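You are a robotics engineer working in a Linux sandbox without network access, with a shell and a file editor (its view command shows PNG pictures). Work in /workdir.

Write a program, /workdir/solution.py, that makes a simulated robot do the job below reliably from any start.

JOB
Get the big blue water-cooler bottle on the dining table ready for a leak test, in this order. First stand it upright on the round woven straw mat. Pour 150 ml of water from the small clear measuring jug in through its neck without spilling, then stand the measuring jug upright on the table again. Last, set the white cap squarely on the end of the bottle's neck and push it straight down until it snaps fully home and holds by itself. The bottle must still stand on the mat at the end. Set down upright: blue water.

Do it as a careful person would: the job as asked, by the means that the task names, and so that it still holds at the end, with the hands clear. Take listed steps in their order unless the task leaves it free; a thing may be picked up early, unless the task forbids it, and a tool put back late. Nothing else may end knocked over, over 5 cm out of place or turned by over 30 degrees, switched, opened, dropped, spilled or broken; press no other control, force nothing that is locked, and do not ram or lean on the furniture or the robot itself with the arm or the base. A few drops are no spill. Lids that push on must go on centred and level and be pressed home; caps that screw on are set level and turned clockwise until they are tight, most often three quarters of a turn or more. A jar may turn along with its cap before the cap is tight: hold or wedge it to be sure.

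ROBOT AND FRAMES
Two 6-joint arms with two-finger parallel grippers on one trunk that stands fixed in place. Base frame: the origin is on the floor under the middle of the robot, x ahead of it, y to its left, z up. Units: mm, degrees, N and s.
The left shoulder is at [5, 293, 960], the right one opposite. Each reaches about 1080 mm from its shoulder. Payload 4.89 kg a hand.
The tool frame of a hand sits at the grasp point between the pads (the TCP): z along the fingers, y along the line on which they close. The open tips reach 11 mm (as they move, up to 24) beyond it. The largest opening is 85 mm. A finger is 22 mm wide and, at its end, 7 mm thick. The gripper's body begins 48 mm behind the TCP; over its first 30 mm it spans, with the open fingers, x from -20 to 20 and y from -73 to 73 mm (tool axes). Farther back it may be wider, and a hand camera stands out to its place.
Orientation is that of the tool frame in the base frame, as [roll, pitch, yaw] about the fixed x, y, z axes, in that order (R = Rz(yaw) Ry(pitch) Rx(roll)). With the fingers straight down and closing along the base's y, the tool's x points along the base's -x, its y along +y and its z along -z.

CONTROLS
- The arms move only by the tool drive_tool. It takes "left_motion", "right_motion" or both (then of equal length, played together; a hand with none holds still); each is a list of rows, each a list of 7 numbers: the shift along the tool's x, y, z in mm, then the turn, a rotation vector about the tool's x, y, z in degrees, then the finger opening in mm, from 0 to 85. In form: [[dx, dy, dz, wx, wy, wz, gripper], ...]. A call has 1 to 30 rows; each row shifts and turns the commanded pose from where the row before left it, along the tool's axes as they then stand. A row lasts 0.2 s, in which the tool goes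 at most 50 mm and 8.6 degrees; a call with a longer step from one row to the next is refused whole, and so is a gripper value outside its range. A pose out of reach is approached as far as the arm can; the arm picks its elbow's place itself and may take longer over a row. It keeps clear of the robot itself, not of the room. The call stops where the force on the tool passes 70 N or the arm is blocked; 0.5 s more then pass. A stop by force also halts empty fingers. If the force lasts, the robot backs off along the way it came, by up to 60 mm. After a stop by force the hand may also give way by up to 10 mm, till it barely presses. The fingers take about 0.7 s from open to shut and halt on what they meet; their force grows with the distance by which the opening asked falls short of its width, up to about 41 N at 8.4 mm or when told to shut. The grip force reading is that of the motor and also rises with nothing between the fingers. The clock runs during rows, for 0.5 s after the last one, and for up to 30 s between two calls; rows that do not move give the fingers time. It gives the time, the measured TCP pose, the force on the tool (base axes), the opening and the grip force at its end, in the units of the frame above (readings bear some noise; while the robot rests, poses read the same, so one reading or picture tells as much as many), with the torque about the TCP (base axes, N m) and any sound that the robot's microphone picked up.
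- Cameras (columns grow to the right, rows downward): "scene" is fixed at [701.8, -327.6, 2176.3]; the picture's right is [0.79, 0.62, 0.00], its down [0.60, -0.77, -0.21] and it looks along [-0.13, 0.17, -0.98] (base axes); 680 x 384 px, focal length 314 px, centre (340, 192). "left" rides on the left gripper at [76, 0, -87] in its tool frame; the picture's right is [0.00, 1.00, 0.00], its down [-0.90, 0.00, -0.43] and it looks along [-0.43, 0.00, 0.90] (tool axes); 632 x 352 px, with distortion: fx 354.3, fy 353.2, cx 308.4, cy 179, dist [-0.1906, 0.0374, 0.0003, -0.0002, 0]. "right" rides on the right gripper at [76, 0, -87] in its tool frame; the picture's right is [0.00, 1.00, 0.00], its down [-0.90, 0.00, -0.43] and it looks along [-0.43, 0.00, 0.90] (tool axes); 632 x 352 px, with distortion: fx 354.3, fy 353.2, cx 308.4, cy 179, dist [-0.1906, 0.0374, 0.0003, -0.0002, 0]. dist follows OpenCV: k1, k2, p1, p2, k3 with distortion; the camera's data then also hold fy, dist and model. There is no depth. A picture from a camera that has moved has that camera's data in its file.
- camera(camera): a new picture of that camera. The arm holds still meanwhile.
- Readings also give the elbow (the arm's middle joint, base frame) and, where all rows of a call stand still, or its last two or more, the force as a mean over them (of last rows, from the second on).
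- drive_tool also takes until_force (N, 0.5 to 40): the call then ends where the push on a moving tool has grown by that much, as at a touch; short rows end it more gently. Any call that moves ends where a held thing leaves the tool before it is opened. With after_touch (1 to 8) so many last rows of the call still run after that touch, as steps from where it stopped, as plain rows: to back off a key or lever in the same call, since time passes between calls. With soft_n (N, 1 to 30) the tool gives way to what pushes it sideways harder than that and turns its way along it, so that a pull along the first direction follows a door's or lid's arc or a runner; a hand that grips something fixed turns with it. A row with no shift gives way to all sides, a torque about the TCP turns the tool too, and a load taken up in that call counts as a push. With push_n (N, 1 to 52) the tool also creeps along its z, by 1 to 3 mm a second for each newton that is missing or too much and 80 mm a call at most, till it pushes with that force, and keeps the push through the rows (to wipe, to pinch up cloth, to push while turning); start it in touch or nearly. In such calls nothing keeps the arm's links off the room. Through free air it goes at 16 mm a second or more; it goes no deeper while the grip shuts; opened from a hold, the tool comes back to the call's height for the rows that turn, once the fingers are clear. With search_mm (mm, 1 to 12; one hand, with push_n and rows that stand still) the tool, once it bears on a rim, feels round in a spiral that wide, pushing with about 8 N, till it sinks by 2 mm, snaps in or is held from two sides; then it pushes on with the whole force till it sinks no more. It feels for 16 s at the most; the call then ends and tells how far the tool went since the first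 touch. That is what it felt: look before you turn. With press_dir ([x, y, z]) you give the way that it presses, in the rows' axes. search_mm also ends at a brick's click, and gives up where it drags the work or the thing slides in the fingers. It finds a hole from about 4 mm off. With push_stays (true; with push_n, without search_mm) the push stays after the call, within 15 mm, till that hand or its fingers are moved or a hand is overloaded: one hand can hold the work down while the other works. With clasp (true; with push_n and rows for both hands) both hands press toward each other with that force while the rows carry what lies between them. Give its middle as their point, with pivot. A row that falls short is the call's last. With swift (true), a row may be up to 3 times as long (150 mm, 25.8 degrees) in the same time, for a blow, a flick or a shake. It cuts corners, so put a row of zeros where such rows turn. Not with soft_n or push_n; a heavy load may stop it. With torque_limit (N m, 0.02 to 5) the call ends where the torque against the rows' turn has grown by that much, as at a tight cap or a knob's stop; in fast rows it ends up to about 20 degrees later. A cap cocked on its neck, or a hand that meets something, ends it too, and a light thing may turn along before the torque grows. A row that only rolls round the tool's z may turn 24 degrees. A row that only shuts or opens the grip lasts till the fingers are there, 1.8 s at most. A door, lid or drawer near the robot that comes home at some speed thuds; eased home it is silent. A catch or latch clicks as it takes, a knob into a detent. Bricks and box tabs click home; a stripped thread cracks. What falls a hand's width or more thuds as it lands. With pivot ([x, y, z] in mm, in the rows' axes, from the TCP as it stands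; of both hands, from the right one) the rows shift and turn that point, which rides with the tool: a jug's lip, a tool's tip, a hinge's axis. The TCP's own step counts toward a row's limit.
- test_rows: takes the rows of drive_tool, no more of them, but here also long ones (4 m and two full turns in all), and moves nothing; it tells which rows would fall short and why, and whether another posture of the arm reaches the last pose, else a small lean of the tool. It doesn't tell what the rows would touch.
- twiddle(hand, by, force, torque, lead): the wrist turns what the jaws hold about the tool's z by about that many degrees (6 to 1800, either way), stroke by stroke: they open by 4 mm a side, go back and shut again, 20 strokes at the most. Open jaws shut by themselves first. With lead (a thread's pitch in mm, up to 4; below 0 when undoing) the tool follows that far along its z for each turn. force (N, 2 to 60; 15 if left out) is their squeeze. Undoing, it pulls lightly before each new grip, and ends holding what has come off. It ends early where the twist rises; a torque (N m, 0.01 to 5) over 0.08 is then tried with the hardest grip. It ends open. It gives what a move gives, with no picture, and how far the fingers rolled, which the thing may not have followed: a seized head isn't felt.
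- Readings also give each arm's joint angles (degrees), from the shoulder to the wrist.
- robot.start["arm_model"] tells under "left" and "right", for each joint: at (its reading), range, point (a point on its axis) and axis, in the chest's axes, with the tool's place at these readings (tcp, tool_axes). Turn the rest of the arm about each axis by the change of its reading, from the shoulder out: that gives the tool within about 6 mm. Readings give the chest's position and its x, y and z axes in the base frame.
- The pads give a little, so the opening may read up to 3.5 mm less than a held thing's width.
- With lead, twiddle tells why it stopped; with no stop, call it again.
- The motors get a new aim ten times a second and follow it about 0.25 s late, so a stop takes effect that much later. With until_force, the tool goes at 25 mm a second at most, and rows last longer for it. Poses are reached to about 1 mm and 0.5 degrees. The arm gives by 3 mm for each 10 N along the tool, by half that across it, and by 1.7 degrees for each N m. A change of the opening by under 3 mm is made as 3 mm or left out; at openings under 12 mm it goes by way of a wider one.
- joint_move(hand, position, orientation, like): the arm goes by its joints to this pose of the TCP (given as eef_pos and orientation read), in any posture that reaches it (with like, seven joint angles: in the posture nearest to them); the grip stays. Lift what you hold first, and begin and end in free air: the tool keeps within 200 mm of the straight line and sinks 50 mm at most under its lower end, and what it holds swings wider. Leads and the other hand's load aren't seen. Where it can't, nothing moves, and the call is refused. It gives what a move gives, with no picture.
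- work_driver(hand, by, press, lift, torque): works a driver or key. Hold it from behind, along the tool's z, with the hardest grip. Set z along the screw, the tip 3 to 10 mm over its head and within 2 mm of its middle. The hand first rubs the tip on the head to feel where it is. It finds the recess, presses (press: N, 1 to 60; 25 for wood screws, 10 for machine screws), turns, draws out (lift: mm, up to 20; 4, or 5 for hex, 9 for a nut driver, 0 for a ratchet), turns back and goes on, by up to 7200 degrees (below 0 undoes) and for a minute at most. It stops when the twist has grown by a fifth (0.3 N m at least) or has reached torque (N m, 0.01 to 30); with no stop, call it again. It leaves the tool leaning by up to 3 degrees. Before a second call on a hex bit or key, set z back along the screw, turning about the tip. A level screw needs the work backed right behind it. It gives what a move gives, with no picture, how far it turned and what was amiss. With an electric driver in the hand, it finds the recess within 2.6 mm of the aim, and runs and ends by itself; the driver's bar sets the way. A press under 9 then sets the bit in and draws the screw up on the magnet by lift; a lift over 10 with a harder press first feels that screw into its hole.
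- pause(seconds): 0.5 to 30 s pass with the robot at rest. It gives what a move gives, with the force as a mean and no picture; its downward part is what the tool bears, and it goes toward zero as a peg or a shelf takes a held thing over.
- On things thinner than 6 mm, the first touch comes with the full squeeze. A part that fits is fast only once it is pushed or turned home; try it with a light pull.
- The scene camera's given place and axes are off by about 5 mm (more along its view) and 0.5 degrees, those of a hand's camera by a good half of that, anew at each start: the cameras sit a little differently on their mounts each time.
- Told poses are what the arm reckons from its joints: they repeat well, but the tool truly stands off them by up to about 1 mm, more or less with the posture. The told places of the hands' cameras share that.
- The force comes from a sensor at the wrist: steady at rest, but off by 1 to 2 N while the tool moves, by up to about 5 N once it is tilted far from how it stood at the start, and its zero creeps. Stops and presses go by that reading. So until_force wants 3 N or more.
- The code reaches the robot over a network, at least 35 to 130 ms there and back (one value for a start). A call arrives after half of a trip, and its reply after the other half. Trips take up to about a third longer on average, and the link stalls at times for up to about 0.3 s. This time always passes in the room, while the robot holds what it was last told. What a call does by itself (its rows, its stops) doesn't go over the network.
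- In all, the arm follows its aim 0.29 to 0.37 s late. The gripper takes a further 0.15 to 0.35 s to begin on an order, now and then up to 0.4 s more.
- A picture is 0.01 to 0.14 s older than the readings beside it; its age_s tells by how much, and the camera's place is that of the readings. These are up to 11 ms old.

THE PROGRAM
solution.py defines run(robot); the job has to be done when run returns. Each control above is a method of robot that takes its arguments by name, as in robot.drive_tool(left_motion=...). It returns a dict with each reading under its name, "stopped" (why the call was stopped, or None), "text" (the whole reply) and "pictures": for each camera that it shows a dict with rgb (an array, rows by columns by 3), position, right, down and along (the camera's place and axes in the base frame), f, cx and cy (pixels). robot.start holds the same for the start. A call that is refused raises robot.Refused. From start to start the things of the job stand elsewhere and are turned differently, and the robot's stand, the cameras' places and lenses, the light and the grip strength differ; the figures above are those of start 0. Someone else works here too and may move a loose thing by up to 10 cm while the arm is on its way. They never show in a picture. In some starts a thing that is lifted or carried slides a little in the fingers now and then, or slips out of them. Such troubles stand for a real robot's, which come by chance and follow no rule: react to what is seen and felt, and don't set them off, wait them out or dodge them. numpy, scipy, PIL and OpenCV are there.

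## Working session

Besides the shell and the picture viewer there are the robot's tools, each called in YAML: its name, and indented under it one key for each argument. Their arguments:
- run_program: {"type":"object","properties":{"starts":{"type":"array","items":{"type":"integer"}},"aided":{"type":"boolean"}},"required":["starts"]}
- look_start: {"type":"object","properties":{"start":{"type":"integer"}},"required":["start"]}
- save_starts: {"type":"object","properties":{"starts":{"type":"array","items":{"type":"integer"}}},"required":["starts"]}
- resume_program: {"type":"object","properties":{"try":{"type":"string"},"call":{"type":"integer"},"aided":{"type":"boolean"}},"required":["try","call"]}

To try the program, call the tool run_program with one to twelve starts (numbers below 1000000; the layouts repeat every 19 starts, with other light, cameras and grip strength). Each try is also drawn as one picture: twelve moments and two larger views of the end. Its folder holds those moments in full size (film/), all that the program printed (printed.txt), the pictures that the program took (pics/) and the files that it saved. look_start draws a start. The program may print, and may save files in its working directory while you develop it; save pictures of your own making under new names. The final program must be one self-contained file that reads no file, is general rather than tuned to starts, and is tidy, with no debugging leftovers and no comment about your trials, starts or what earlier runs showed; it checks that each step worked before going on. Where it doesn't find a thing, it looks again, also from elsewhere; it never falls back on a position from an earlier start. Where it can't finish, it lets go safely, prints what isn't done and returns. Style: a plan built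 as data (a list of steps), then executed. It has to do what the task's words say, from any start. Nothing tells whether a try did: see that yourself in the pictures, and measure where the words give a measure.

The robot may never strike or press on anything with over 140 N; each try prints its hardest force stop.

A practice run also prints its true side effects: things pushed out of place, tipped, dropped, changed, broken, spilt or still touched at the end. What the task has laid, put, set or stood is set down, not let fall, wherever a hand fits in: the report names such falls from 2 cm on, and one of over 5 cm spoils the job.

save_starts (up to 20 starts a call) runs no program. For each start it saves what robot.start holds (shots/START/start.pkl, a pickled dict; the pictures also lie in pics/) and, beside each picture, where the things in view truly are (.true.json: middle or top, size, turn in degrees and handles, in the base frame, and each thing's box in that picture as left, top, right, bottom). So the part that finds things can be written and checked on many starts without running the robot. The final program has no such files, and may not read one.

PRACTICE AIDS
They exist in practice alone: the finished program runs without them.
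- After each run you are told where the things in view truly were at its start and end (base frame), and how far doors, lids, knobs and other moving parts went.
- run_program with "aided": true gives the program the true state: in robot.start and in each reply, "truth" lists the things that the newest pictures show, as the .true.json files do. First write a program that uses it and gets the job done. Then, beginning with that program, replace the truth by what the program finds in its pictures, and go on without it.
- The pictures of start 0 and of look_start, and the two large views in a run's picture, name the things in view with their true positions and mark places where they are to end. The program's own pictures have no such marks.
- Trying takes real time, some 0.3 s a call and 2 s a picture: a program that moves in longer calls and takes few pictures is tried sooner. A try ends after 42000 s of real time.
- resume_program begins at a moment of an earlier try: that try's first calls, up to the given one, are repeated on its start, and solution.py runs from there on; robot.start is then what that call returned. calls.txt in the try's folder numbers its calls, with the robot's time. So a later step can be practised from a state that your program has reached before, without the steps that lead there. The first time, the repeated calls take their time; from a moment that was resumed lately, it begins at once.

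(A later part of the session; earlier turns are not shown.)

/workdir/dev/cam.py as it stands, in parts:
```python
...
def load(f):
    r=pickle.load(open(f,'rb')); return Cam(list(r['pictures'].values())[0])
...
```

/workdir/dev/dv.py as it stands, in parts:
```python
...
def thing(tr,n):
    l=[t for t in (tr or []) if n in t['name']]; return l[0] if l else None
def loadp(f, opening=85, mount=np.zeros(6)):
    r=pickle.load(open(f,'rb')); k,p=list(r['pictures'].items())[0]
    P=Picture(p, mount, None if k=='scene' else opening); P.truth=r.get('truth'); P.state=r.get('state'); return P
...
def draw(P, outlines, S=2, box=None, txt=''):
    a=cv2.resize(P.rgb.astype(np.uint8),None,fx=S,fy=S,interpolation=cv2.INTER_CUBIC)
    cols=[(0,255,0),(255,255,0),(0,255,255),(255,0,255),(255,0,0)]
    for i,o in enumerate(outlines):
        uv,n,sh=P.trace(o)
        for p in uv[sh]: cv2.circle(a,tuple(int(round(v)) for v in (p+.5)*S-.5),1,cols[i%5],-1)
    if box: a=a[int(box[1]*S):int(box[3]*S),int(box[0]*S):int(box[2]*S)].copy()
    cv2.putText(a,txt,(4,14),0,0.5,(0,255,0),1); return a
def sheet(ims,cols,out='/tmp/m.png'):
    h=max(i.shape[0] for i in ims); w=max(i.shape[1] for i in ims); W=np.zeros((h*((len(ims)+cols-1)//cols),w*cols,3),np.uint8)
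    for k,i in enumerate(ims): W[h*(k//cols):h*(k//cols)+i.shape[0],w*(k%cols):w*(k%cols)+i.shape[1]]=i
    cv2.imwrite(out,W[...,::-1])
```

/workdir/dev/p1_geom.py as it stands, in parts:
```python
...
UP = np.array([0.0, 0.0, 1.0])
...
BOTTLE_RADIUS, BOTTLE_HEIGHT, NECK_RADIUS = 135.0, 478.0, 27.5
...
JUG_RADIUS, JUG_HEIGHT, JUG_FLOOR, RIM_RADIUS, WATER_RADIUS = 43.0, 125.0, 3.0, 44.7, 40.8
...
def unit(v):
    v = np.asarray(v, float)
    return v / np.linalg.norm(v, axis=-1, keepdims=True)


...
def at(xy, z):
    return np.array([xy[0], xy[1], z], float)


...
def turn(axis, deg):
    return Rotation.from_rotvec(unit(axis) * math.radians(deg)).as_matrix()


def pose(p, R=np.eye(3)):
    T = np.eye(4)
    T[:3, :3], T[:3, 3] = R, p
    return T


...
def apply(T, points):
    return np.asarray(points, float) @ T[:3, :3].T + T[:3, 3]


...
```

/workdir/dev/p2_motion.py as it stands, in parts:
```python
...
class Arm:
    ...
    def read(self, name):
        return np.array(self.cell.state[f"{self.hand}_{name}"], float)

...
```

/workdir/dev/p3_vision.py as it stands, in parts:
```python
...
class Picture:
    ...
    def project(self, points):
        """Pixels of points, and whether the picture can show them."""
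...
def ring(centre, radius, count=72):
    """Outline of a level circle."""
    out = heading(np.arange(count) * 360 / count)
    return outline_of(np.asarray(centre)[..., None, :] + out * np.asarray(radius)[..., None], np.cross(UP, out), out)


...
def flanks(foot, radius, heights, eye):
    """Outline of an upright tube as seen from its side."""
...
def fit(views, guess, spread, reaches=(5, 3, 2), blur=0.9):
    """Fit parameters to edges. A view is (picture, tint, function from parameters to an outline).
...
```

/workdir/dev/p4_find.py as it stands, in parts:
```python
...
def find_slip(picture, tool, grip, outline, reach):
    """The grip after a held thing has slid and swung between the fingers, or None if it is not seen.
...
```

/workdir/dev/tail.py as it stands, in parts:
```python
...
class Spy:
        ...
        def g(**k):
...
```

```bash
cd /workdir; cat dev/mpk.py; ls runs/010_start3; python3 - <<'E'
exec(open('/workdir/dev/dv.py').read())
ims=[loadp(f).rgb.astype(np.uint8) for f in sorted(glob.glob('/workdir/runs/010_start3/v0*.pkl'))]
sheet(ims,2)
E
```

```text
import sys,pickle
import numpy as np, cv2
from PIL import Image
out=sys.argv[1]; cols=int(sys.argv[2]); box=eval(sys.argv[3]); S=float(sys.argv[4]); fs=sys.argv[5:]
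ims=[]
for f in fs:
    a=list(pickle.load(open(f,'rb'))['pictures'].values())[0]['rgb']
    if box: a=a[box[1]:box[3],box[0]:box[2]]
    a=cv2.resize(a,None,fx=S,fy=S,interpolation=cv2.INTER_CUBIC)
    cv2.putText(a,f[5:-4].replace('start',''),(4,14),0,0.45,(0,255,0),1); ims.append(Image.fromarray(a))
w=max(i.width for i in ims); h=max(i.height for i in ims)
W=Image.new('RGB',(w*cols,h*((len(ims)+cols-1)//cols)))
for k,i in enumerate(ims): W.paste(i,(w*(k%cols),h*(k//cols)))
W.save(out)
calls.txt
film
film.png
pics
printed.txt
solution.py
v01_left_.pkl
v02_left_.pkl
v03_left_.pkl
```

View /tmp/m.png

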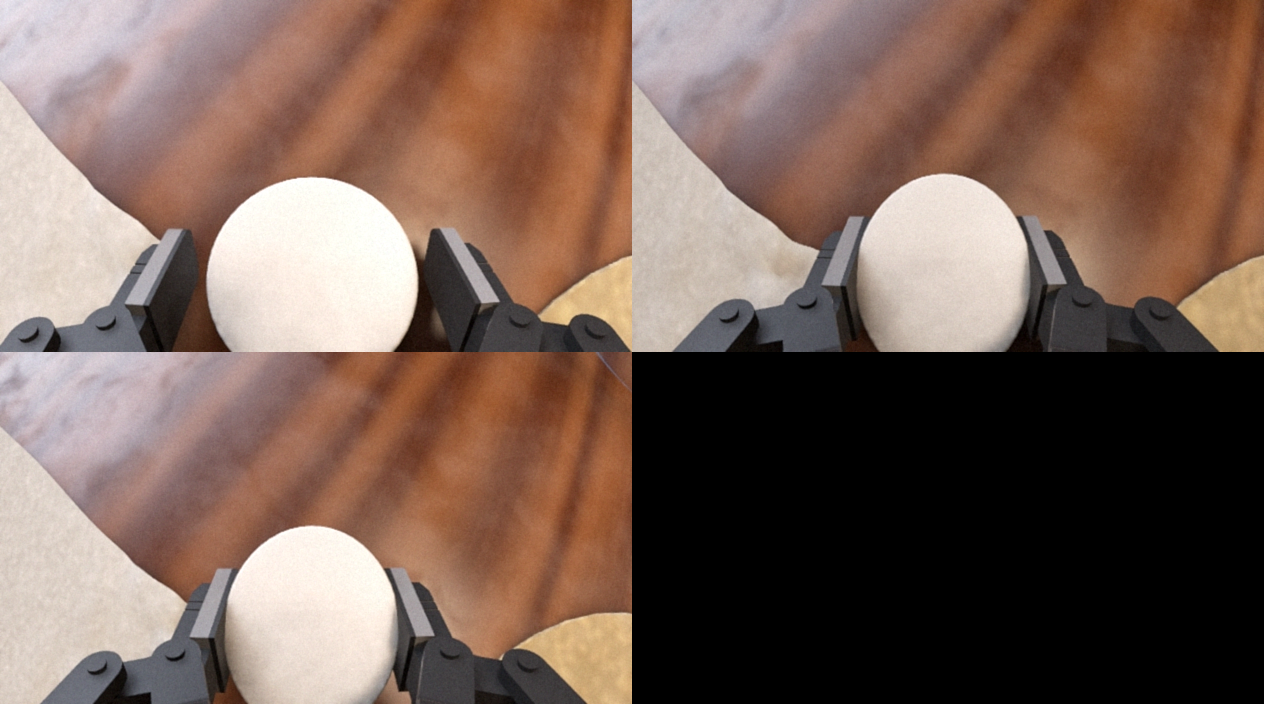

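```bash
cd /workdir; python3 - <<'E'
exec(open('/workdir/dev/dv.py').read())
ims=[]
for f in ('runs/008_start6/v12_right_watch_neck.pkl','runs/008_start6/v15_right_bring_jug.pkl'):
    P=loadp(f); ims.append(cv2.resize(P.rgb.astype(np.uint8),None,fx=1.6,fy=1.6,interpolation=cv2.INTER_CUBIC))
sheet(ims,1)
E
```

```text
(no output)
```

View /tmp/m.png

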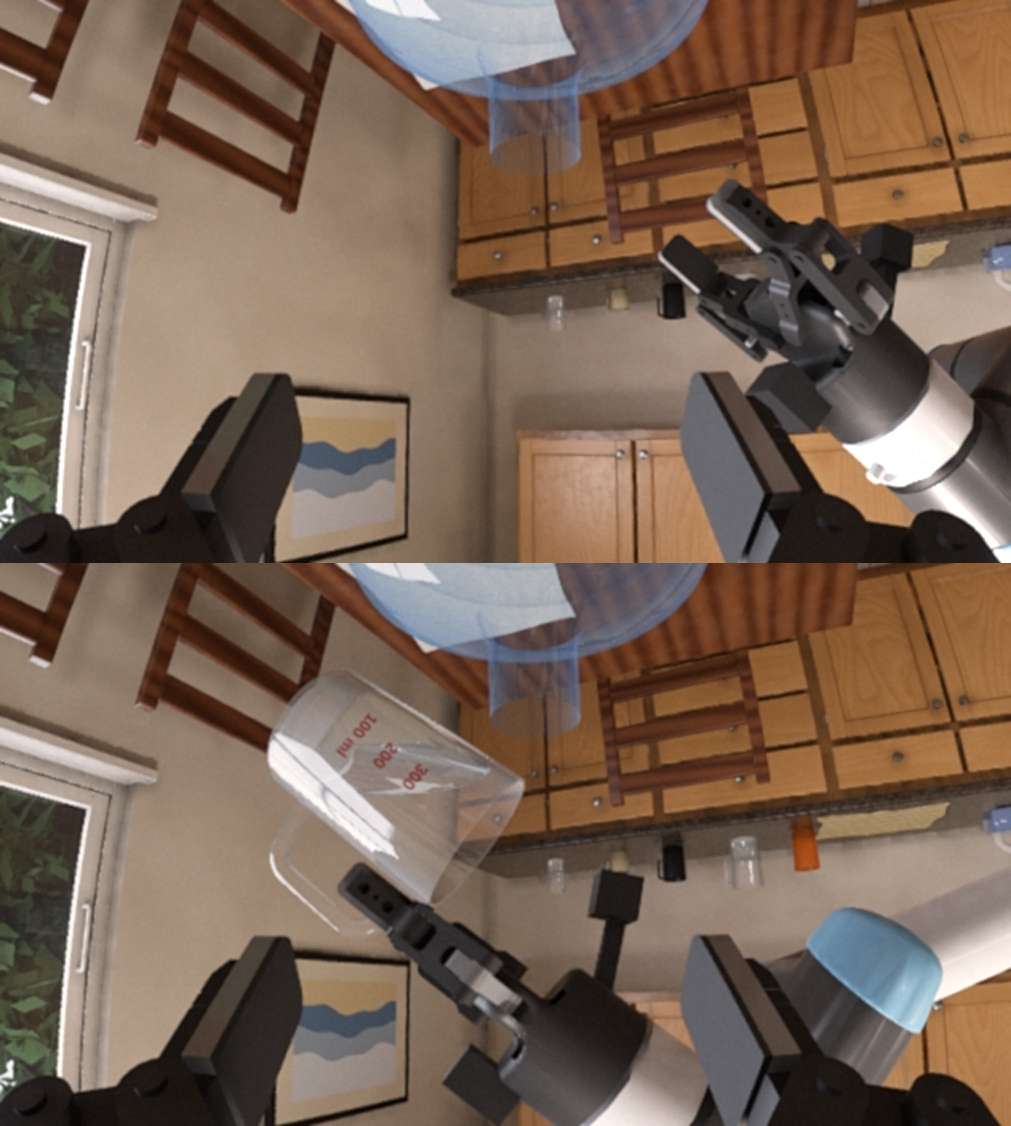

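```bash
cd /workdir; cat > /tmp/t1.py <<'E'
exec(open('/workdir/dev/dv.py').read())
def neck_shape(foot, eye, radius):
    top = ring(foot + UP*BOTTLE_HEIGHT, radius, 48)
    far = (top[:,0]-foot) @ unit((foot-eye)*[1,1,0]) > 0.35*radius
    return np.concatenate([flanks(foot, radius, np.linspace(BOTTLE_HEIGHT-38, BOTTLE_HEIGHT-4, 16), eye), top[far]])
def jug_outline(eye):
    return np.concatenate([flanks(np.zeros(3), JUG_RADIUS, np.linspace(10, JUG_HEIGHT - 8, 22), eye), ring(UP * JUG_HEIGHT, RIM_RADIUS, 24)])
ims=[]
for f in sorted(glob.glob('runs/008_start*/v*_right_watch_neck.pkl'))+['runs/008_start6/v15_right_bring_jug.pkl']:
    P=loadp(f); c=pickle.load(open(f,'rb'))['cell']; t=thing(P.truth,'gallon')
    for foot in (c['place']['bottle'], at(t['centre'],759)):
        side=P.axes[0]; base=neck_shape(foot,P.eye,28.0); 
        out=base[:,2]-base[:,0]
        shape=lambda p: base+side*p[0]+UP*p[1]+(out*p[2])[:,None]
        p,share=fit([(P,'blue',shape)],[0,0,0],np.array([5,5,2.]),(6,3,2))
        print(f,p,share,t['centre'],foot)
    uv=P.project(foot+UP*478)[0]
    ims.append(draw(P,[shape(p)],5,(uv[0]-60,max(uv[1]-60,0),uv[0]+60,uv[1]+50)))
sheet(ims,3)
E
python3 /tmp/t1.py
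```

```text
runs/008_start0/v12_right_watch_neck.pkl [-0.13 -2.45  0.08] 1.0 [594.0, 102.0, 998.0] [594.37 102.71 759.  ]
runs/008_start0/v12_right_watch_neck.pkl [-0.16 -2.04  0.01] 1.0 [594.0, 102.0, 998.0] [594. 102. 759.]
runs/008_start6/v12_right_watch_neck.pkl [ 1.18 -4.3   0.42] 1.0 [764.0, 34.0, 998.0] [766.26  35.   759.  ]
runs/008_start6/v12_right_watch_neck.pkl [-0.48 -3.29  0.24] 1.0 [764.0, 34.0, 998.0] [764.  34. 759.]
runs/008_start6/v15_right_bring_jug.pkl [ 0.83 -4.57  0.41] 1.0 [764.0, 34.0, 998.0] [766.26  35.   759.  ]
runs/008_start6/v15_right_bring_jug.pkl [-0.83 -3.56  0.23] 1.0 [764.0, 34.0, 998.0] [764.  34. 759.]
```

View /tmp/m.png

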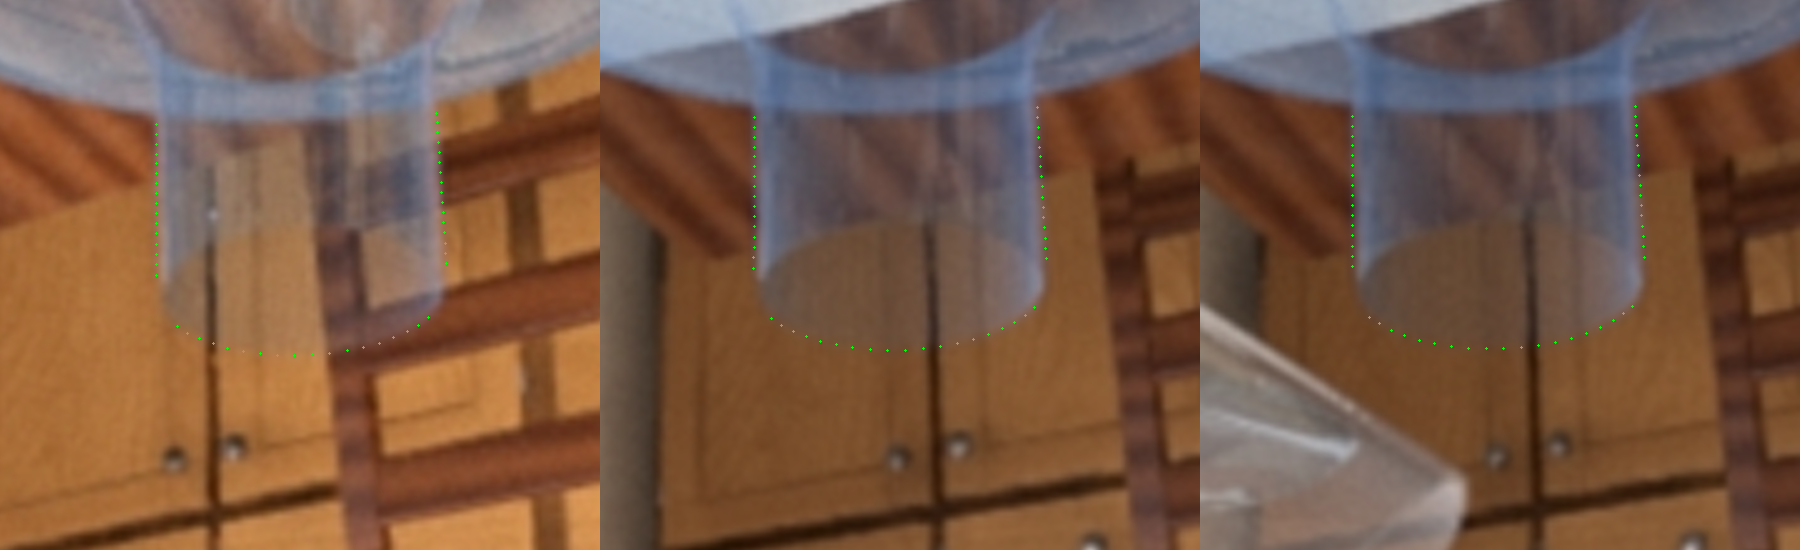

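```bash
cd /workdir; cat > /tmp/t2.py <<'E'
exec(open('/tmp/t1.py').read().split('ims=[]')[0])
f='runs/008_start6/v15_right_bring_jug.pkl'
B=loadp('runs/008_start6/v12_right_watch_neck.pkl'); c=pickle.load(open(f,'rb'))['cell']
P=loadp(f); rgb=P.rgb.copy()
P.eye=P.eye-(P.axes[0]*1.0+UP*-4.3)
gain=np.median((P.rgb+5)/(B.rgb+5),(0,1)); print(gain)
tool,grip=c['tool'][0],c['grip'][0]
print(thing(P.truth,'measuring'), (tool@grip@[-21,0,62.5,1])[:3], np.degrees(np.arccos((tool@grip)[2,2])))
eye=apply(np.linalg.inv(tool@grip),P.eye)
ims=[]
for mode in (0,1):
    if mode: P.rgb=rgb-B.rgb*gain
    t=time.time(); g=find_slip(P,tool,grip,jug_outline(eye),(13,13,11)); print(time.time()-t)
    if g is not None:
        d=g@np.linalg.inv(grip); print(d[:3,3],Rotation.from_matrix(d[:3,:3]).as_rotvec(degrees=True),(tool@g@[-21,0,62.5,1])[:3])
    if mode: P.rgb=np.clip(P.rgb*1.5+100,0,255)
    ims.append(draw(P,[apply(tool@grip,jug_outline(eye))]+([apply(tool@g,jug_outline(eye))] if g is not None else []),4,(150,40,380,260)))
sheet(ims,2)
E
python3 /tmp/t2.py
```

```text
[0.93 0.93 0.93]
{'name': 'measuring jug', 'centre': [850.0, -12.0, 1293.0], 'size': [133.0, 86.0, 125.0], 'yaw': -29.0, 'tilt': 53, 'foot_top_z': [1203.0, 1384.0], 'handles': [[874.0, -25.0, 1346.0]]} [ 849.47  -10.97 1292.27] 52.500602653398275
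0.46848607063293457
[-2.36  0.   -2.02] [-0.   -1.02 -0.  ] [ 850.2   -11.37 1295.57]
0.35121679306030273
[-2.38  0.   -2.08] [-0.   -1.04 -0.  ] [ 850.18  -11.36 1295.62]
```

View /tmp/m.png

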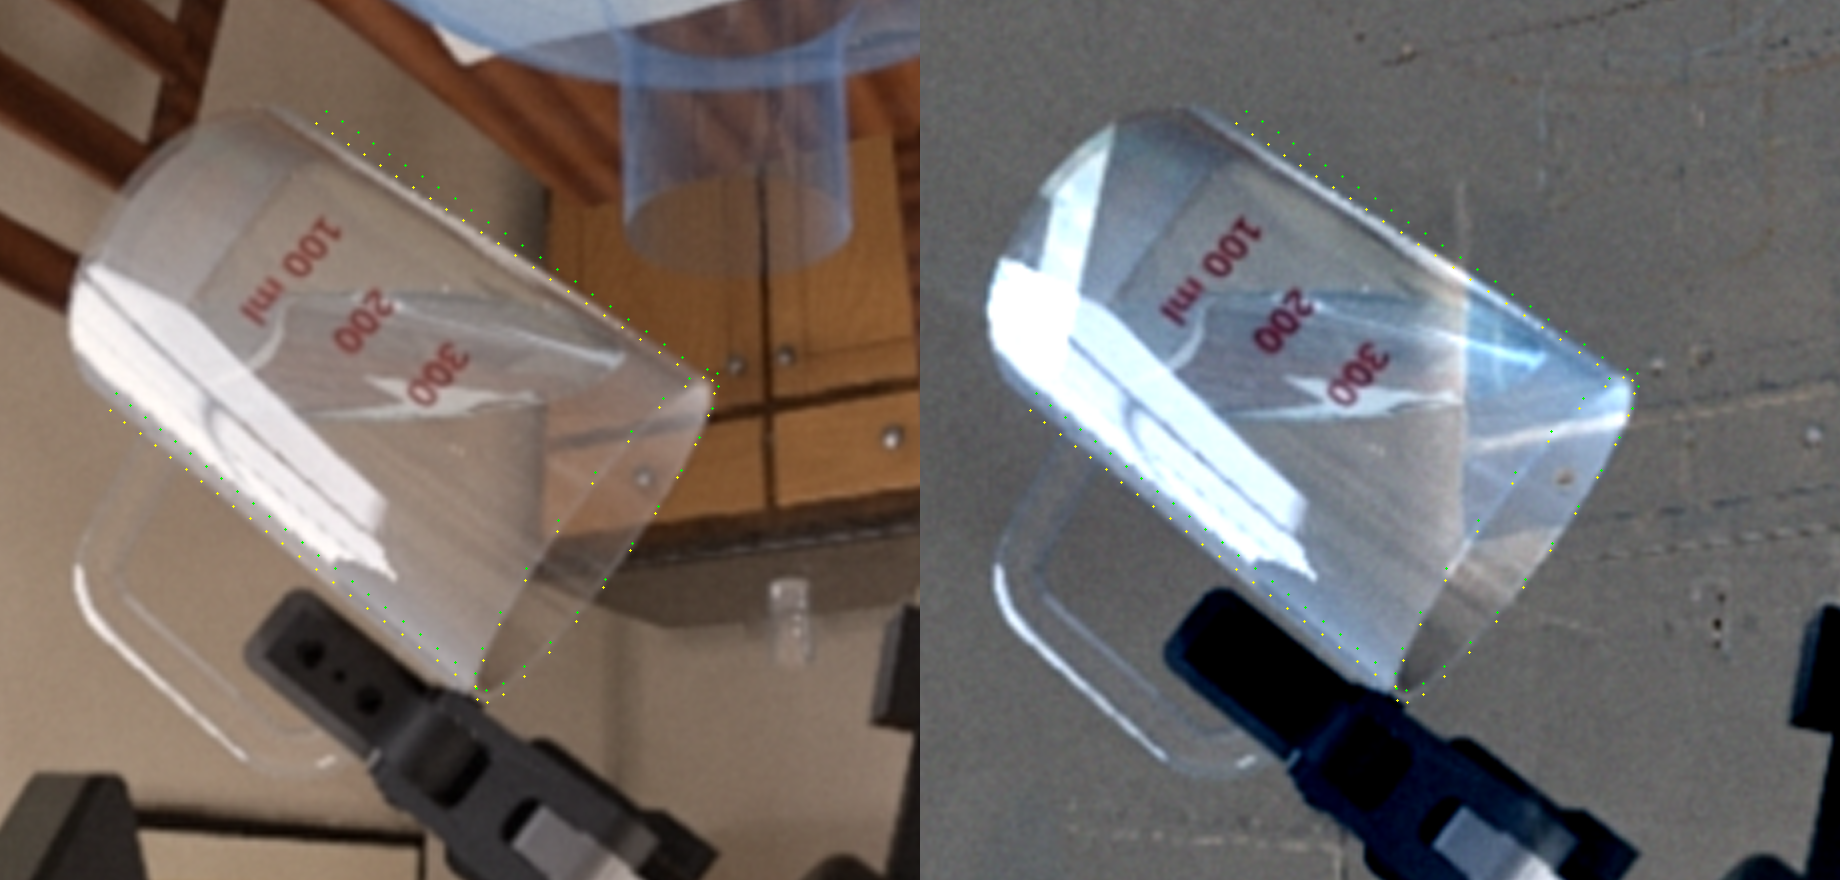

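```bash
cd /workdir; python3 dev/mpk.py /tmp/m.png 4 "(190,20,470,260)" 1.7 runs/006_start0/v04_right_pour45.pkl runs/006_start0/v07*.pkl runs/006_start0/v09*.pkl runs/006_start0/v1[0-9]*right*.pkl runs/006_start0/v20*.pkl runs/006_start0/v21*.pkl runs/006_start0/v08*.pkl
```

```text
(no output)
```

View /tmp/m.png

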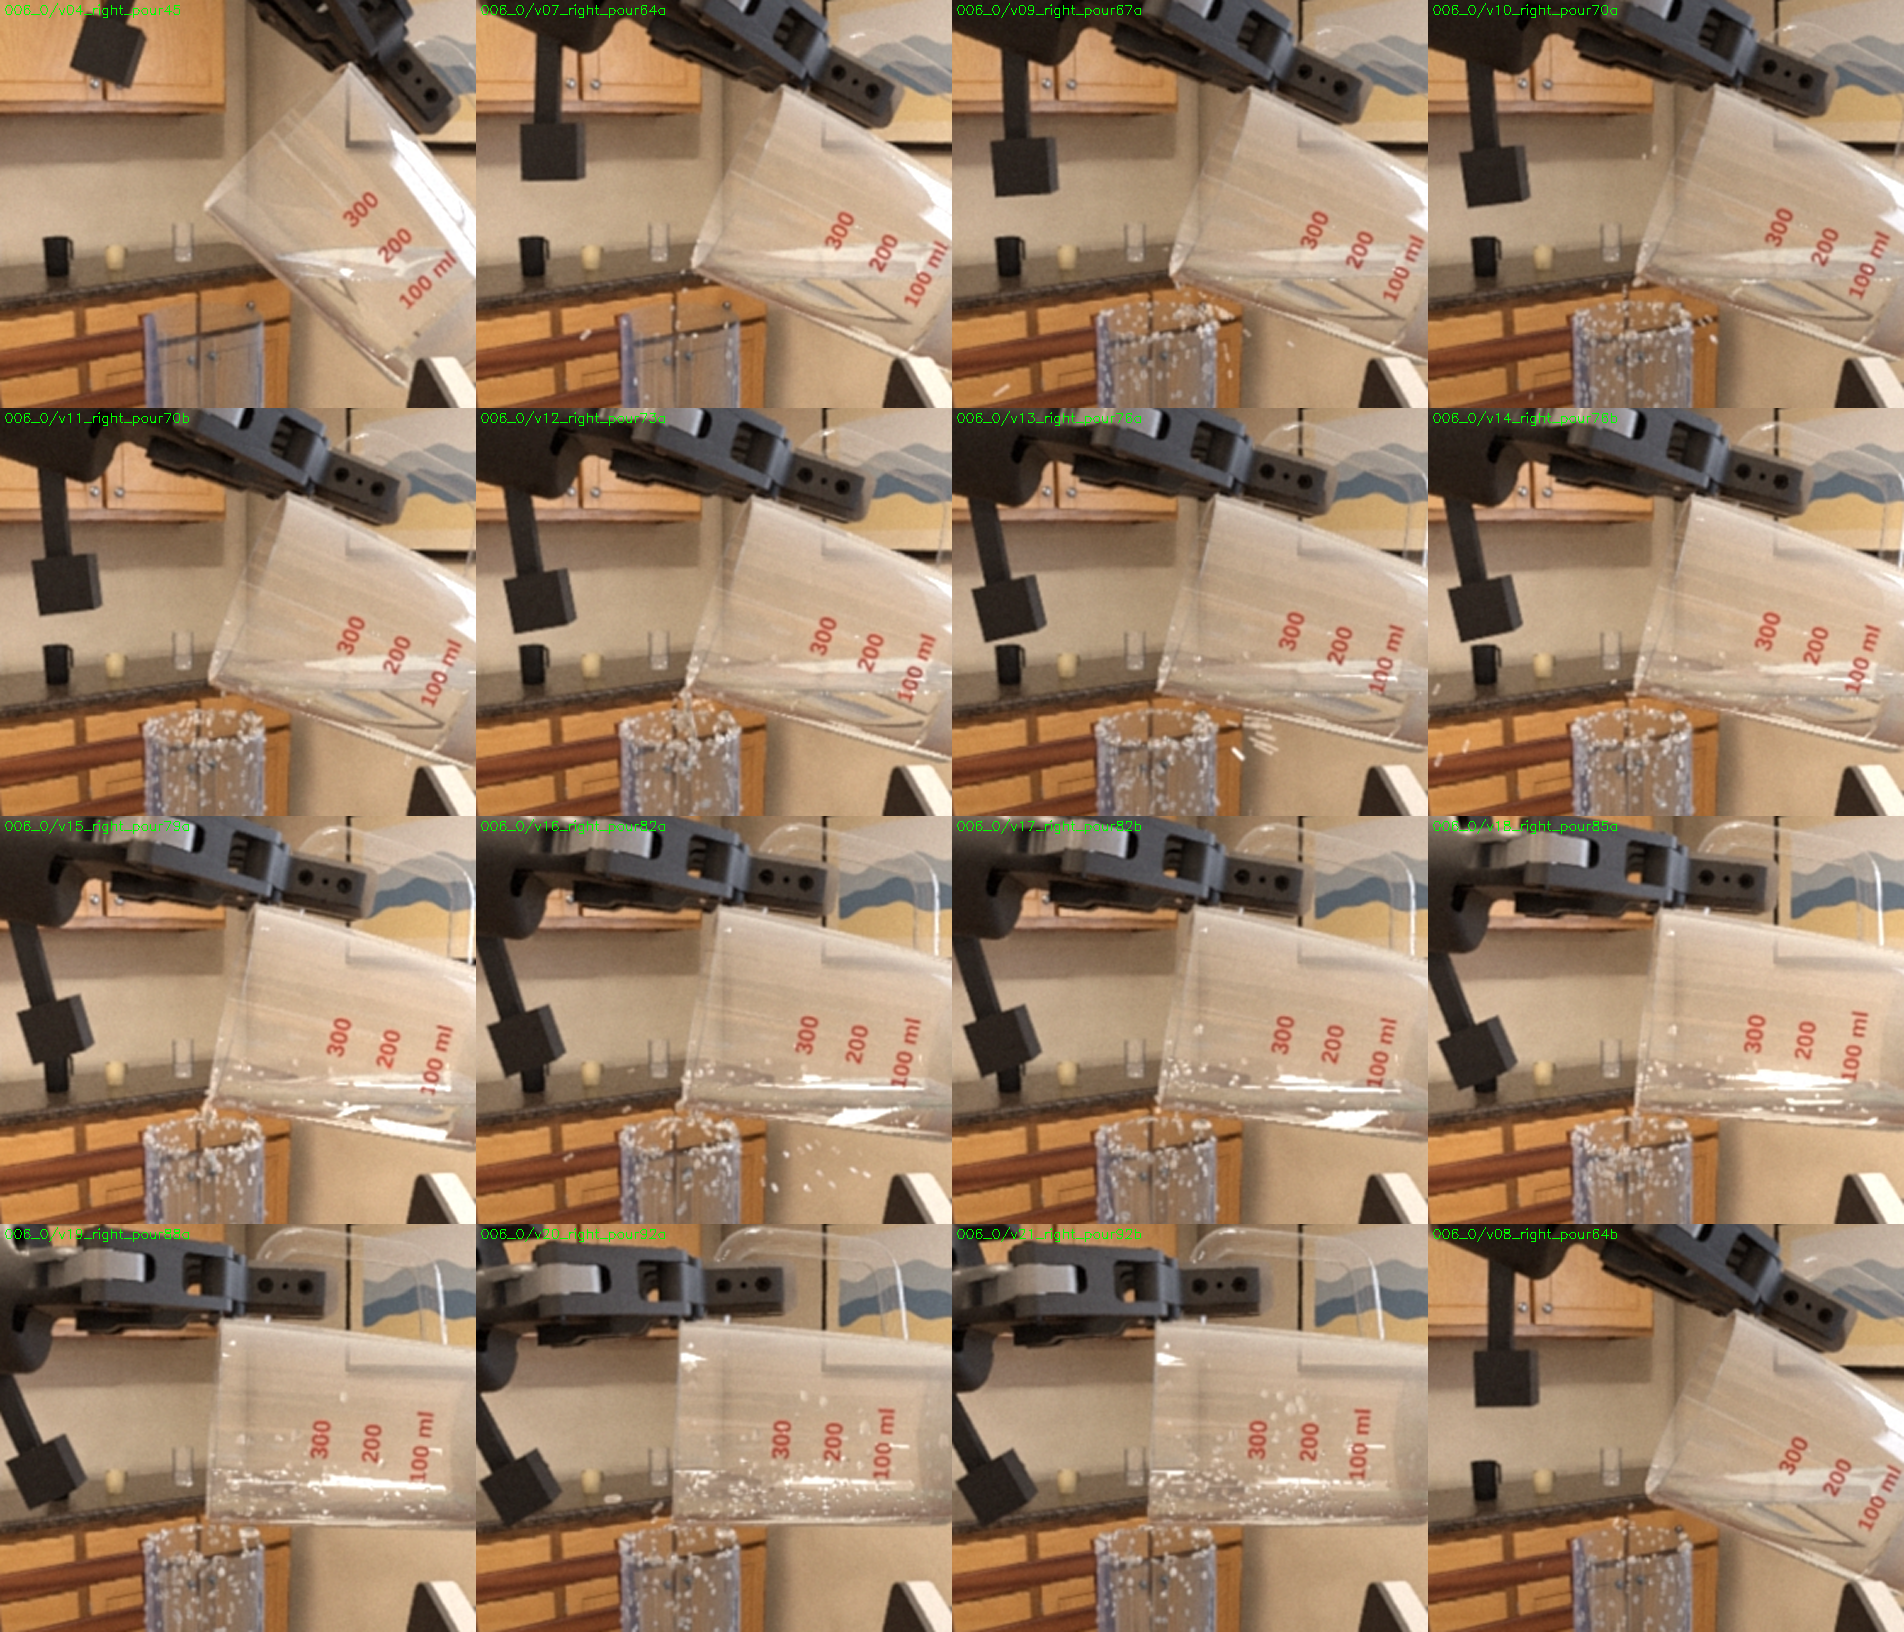

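```bash
cd /workdir; cat > /tmp/t3.py <<'E'
exec(open('/tmp/t1.py').read().split('ims=[]')[0])
def body(eye,r0,r1,rr):
    hs=np.linspace(14,115,26); o=flanks(np.zeros(3),42.,hs,eye); out=o[:,2]-o[:,0]
    r=np.tile(r0+(r1-r0)*hs/125,2)-42
    return np.concatenate([o+(out*r[:,None])[:,None], ring(UP*125,rr,36)])
ims=[]
f='runs/008_start6/v15_right_bring_jug.pkl'
B=loadp('runs/008_start6/v12_right_watch_neck.pkl'); c=pickle.load(open(f,'rb'))['cell']
P=loadp(f); rgb=P.rgb.copy(); P.eye=P.eye-(P.axes[0]*1.0+UP*-3.3)
jobs=[(P,c['tool'][0]@c['grip'][0],B)]
for f,cen,tilt in (('v04_right_pour45',[670,61,1290],45),('v06_right_pour60a',[672,59,1287],60),('v14_right_pour76b',[660,66,1300],74)):
    Q=loadp(f'runs/006_start0/{f}.pkl'); R=turn(UP,149)@turn([0,1,0],tilt); jobs.append((Q,pose(np.array(cen)-R@[-23.5,0,62.5],R),None))
for P,J,B in jobs:
    rgb=P.rgb.copy()
    if B: P.rgb=rgb-B.rgb*0.93
    eye=apply(np.linalg.inv(J),P.eye)
    shape=lambda p: apply(J@pose([p[0],0,p[1]],turn([0,1,0],p[2])),body(eye,*p[3:]))
    p,s=fit([(P,None,shape)],[0,0,0,41,43,43.5],5,(5,3,2),0.7); print(p,s)
    P.rgb=rgb; uv=P.project(apply(J,[0,0,60]))[0]
    ims.append(draw(P,[shape(p)],4,(max(uv[0]-115,0),max(uv[1]-105,0),uv[0]+115,uv[1]+105)))
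sheet(ims,2)
E
python3 /tmp/t3.py
```

```text
[-0.88  0.2   0.11 38.95 44.18 42.52] 0.8636363636363636
[-2.91  1.79  0.48 40.03 44.01 45.1 ] 0.7209302325581395
[-3.42  1.68  0.3  39.77 43.55 44.12] 0.6835443037974683
[ 0.64  1.48 -0.73 41.16 46.78 46.41] 0.620253164556962
```

View /tmp/m.png

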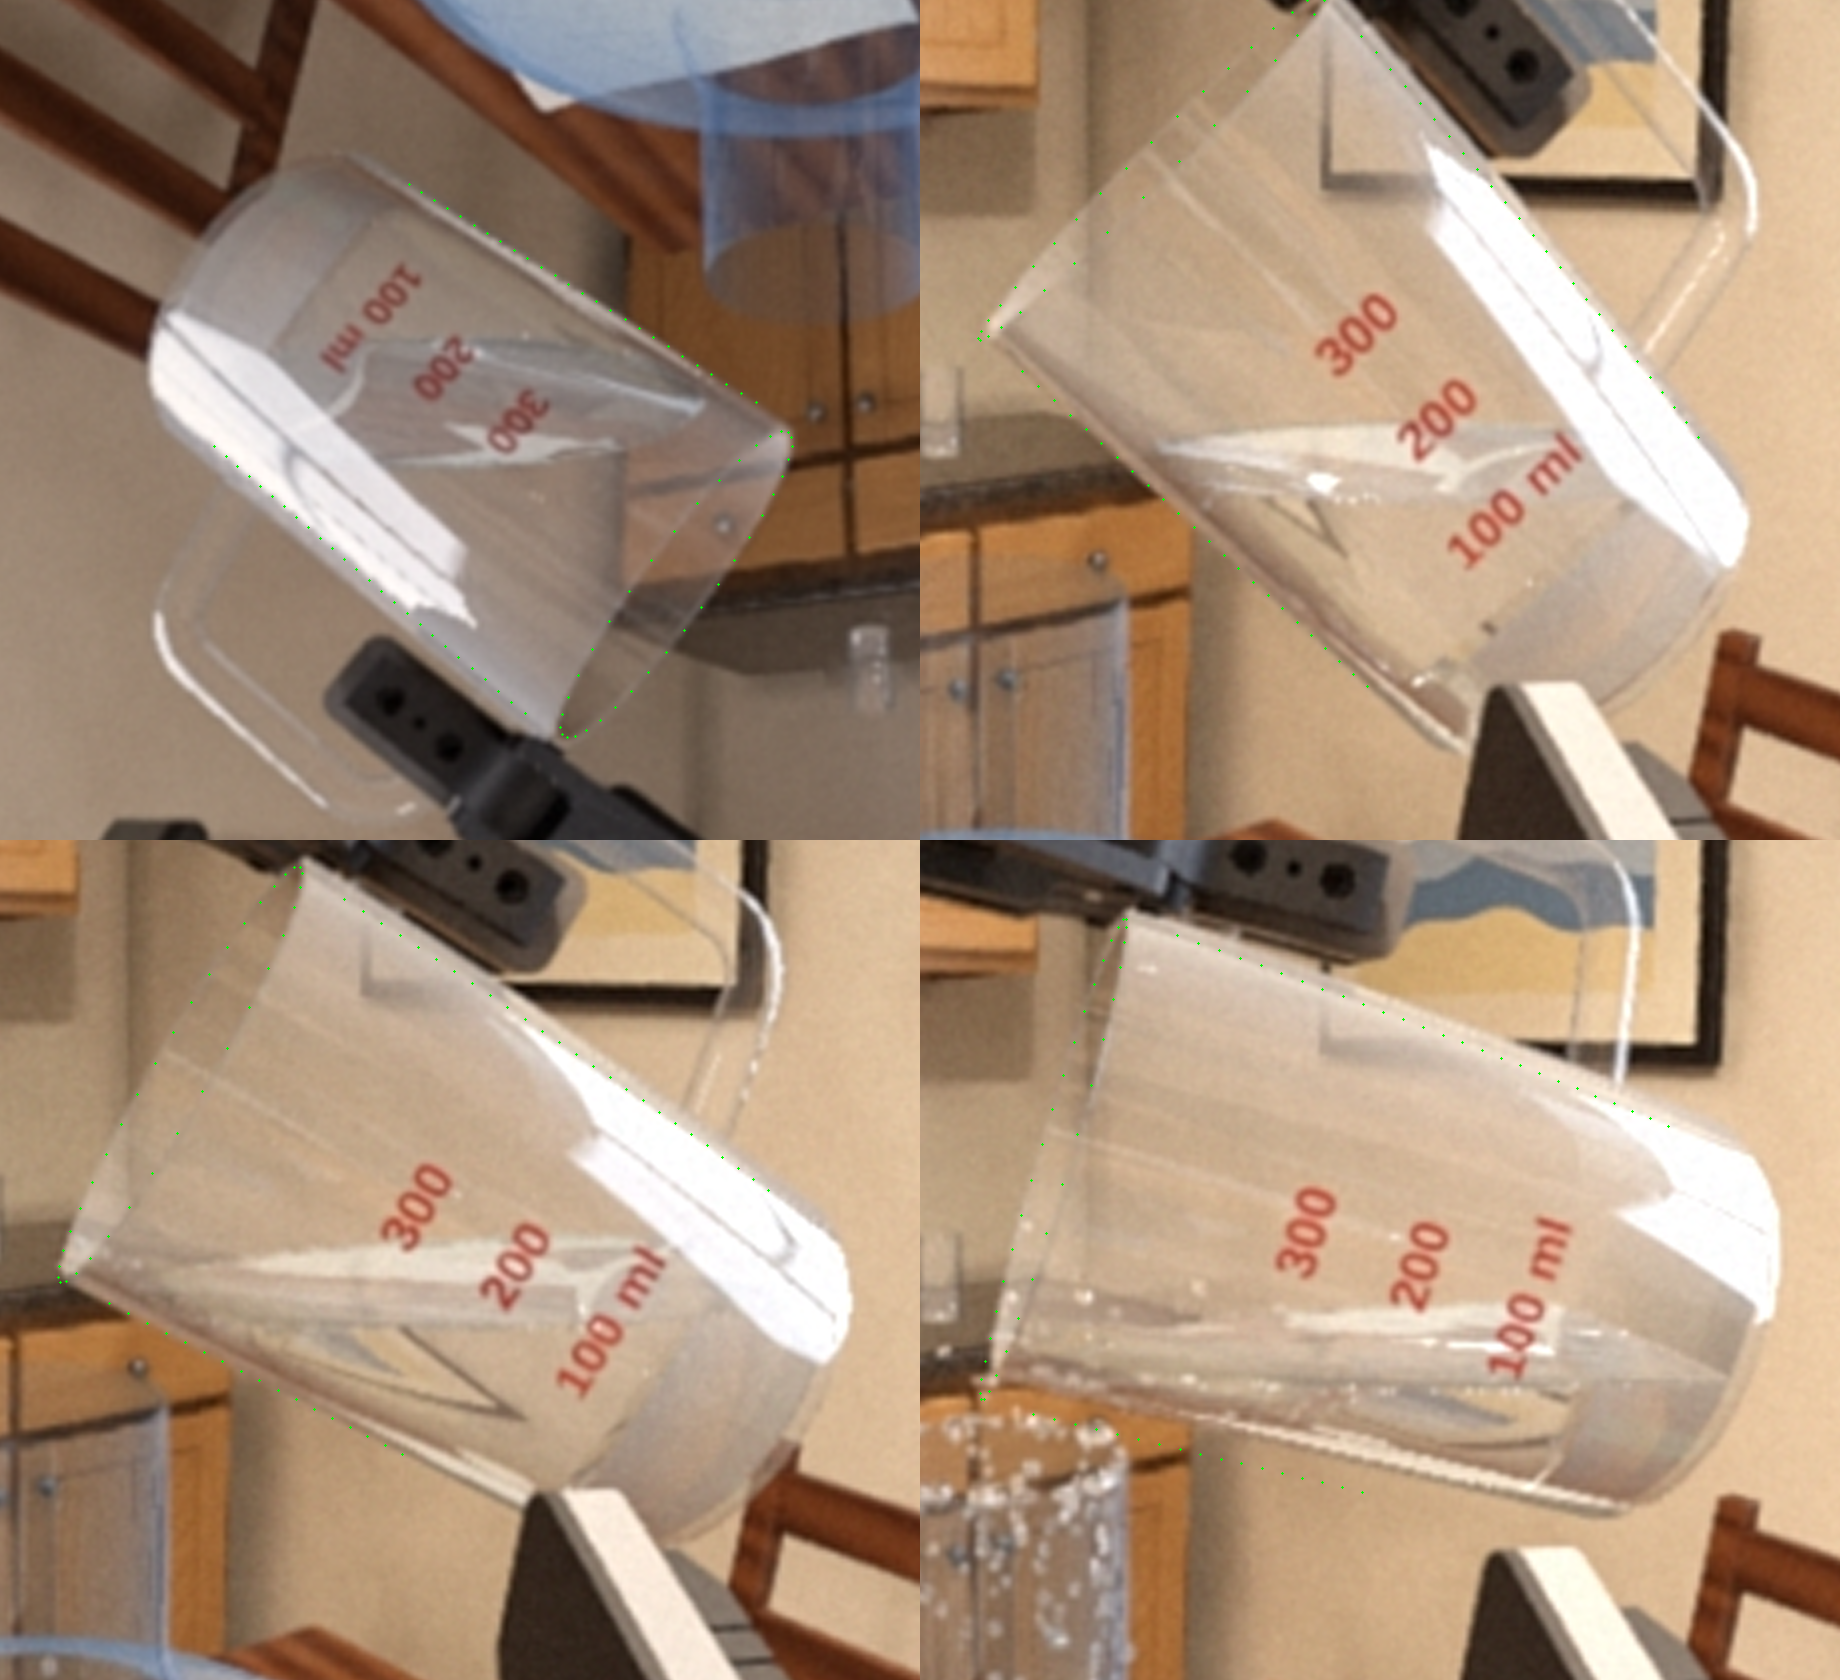

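```bash
cd /workdir; cat dev/e5.py; ls runs/007_start1 runs/008_start0; python3 dev/mpk.py /tmp/m.png 3 "None" 1 runs/007_start1/*jug*.pkl runs/007_start7/*jug*.pkl runs/008_start6/v05*.pkl runs/008_start6/v13*.pkl runs/008_start6/v14*.pkl runs/006_start0/v03*.pkl runs/006_start0/v23*.pkl runs/006_start0/v05*.pkl
```

```text
import time
def run(robot):
    t0 = time.time()
    c = Cell(robot); L, R = c.left, c.right
    tr = robot.start['truth']
    pickle.dump(dict(pictures=robot.start['pictures'], truth=tr), open('start.pkl', 'wb'))
    B = np.array(thing(tr, 'gallon')['centre']); M = np.array(thing(tr, 'mat')['centre']); j = thing(tr, 'measuring')
    jy = j['yaw']; J = np.array(j['centre']) - 23.5 * heading(jy)
    posts = bposts(B) + [(J, 46, 880), (J + heading(jy) * 70, 20, 872)]
    def best(arm, poses):
        q = arm.joints
        return max(poses, key=lambda T: arm.rate(T[None], posts) - np.nan_to_num(np.abs(arm.kin.joints(T) - q).max() / 400))
    L.travel(best(L, [viewpoint(at(J + [12, -9, 0], 880), y, 90, 280) for y in range(0, 360, 15)]), posts); c.view('left', 'jug_top')
    G = pose(at(J, TABLE), turn(UP, jy + 180)) @ pose([-59, 0, 105], np.diag([1., -1, -1]))
    L.opening = 36
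    P = moved(G, UP * 60)
    if L.rate(P[None], posts) > 0:
        L.travel(P, posts); c.view('left', 'jug_pre')
    else: print('no grasp', L.kin.joints(P))
    G = best(R, [moved(pose(at(B, 1208), aim(y, 40)), -aim(y, 40)[:, 2] * 110) for y in range(20, 100, 10)])
    R.travel(G, posts); c.view('right', 'neck_pre')
    print('wall', t0 % 10000, time.time() % 10000)
runs/007_start1:
calls.txt
film
film.png
pics
printed.txt
solution.py
start.pkl
v01_left_jug_top.pkl
v02_left_jug_pre.pkl
v03_right_neck_pre.pkl

runs/008_start0:
calls.txt
film
film.png
pics
printed.txt
solution.py
v01_scene_find_things.pkl
v02_left_true_camera.pkl
v03_left_true_camera.pkl
v04_left_true_camera.pkl
v05_left_make_room.pkl
v06_left_make_room.pkl
v07_left_place_bottle.pkl
v08_right_place_bottle.pkl
v09_left_place_bottle.pkl
v10_left_gauge_neck.pkl
v11_left_gauge_neck.pkl
v12_right_watch_neck.pkl
v13_left_take_jug.pkl
v14_left_take_jug.pkl
```

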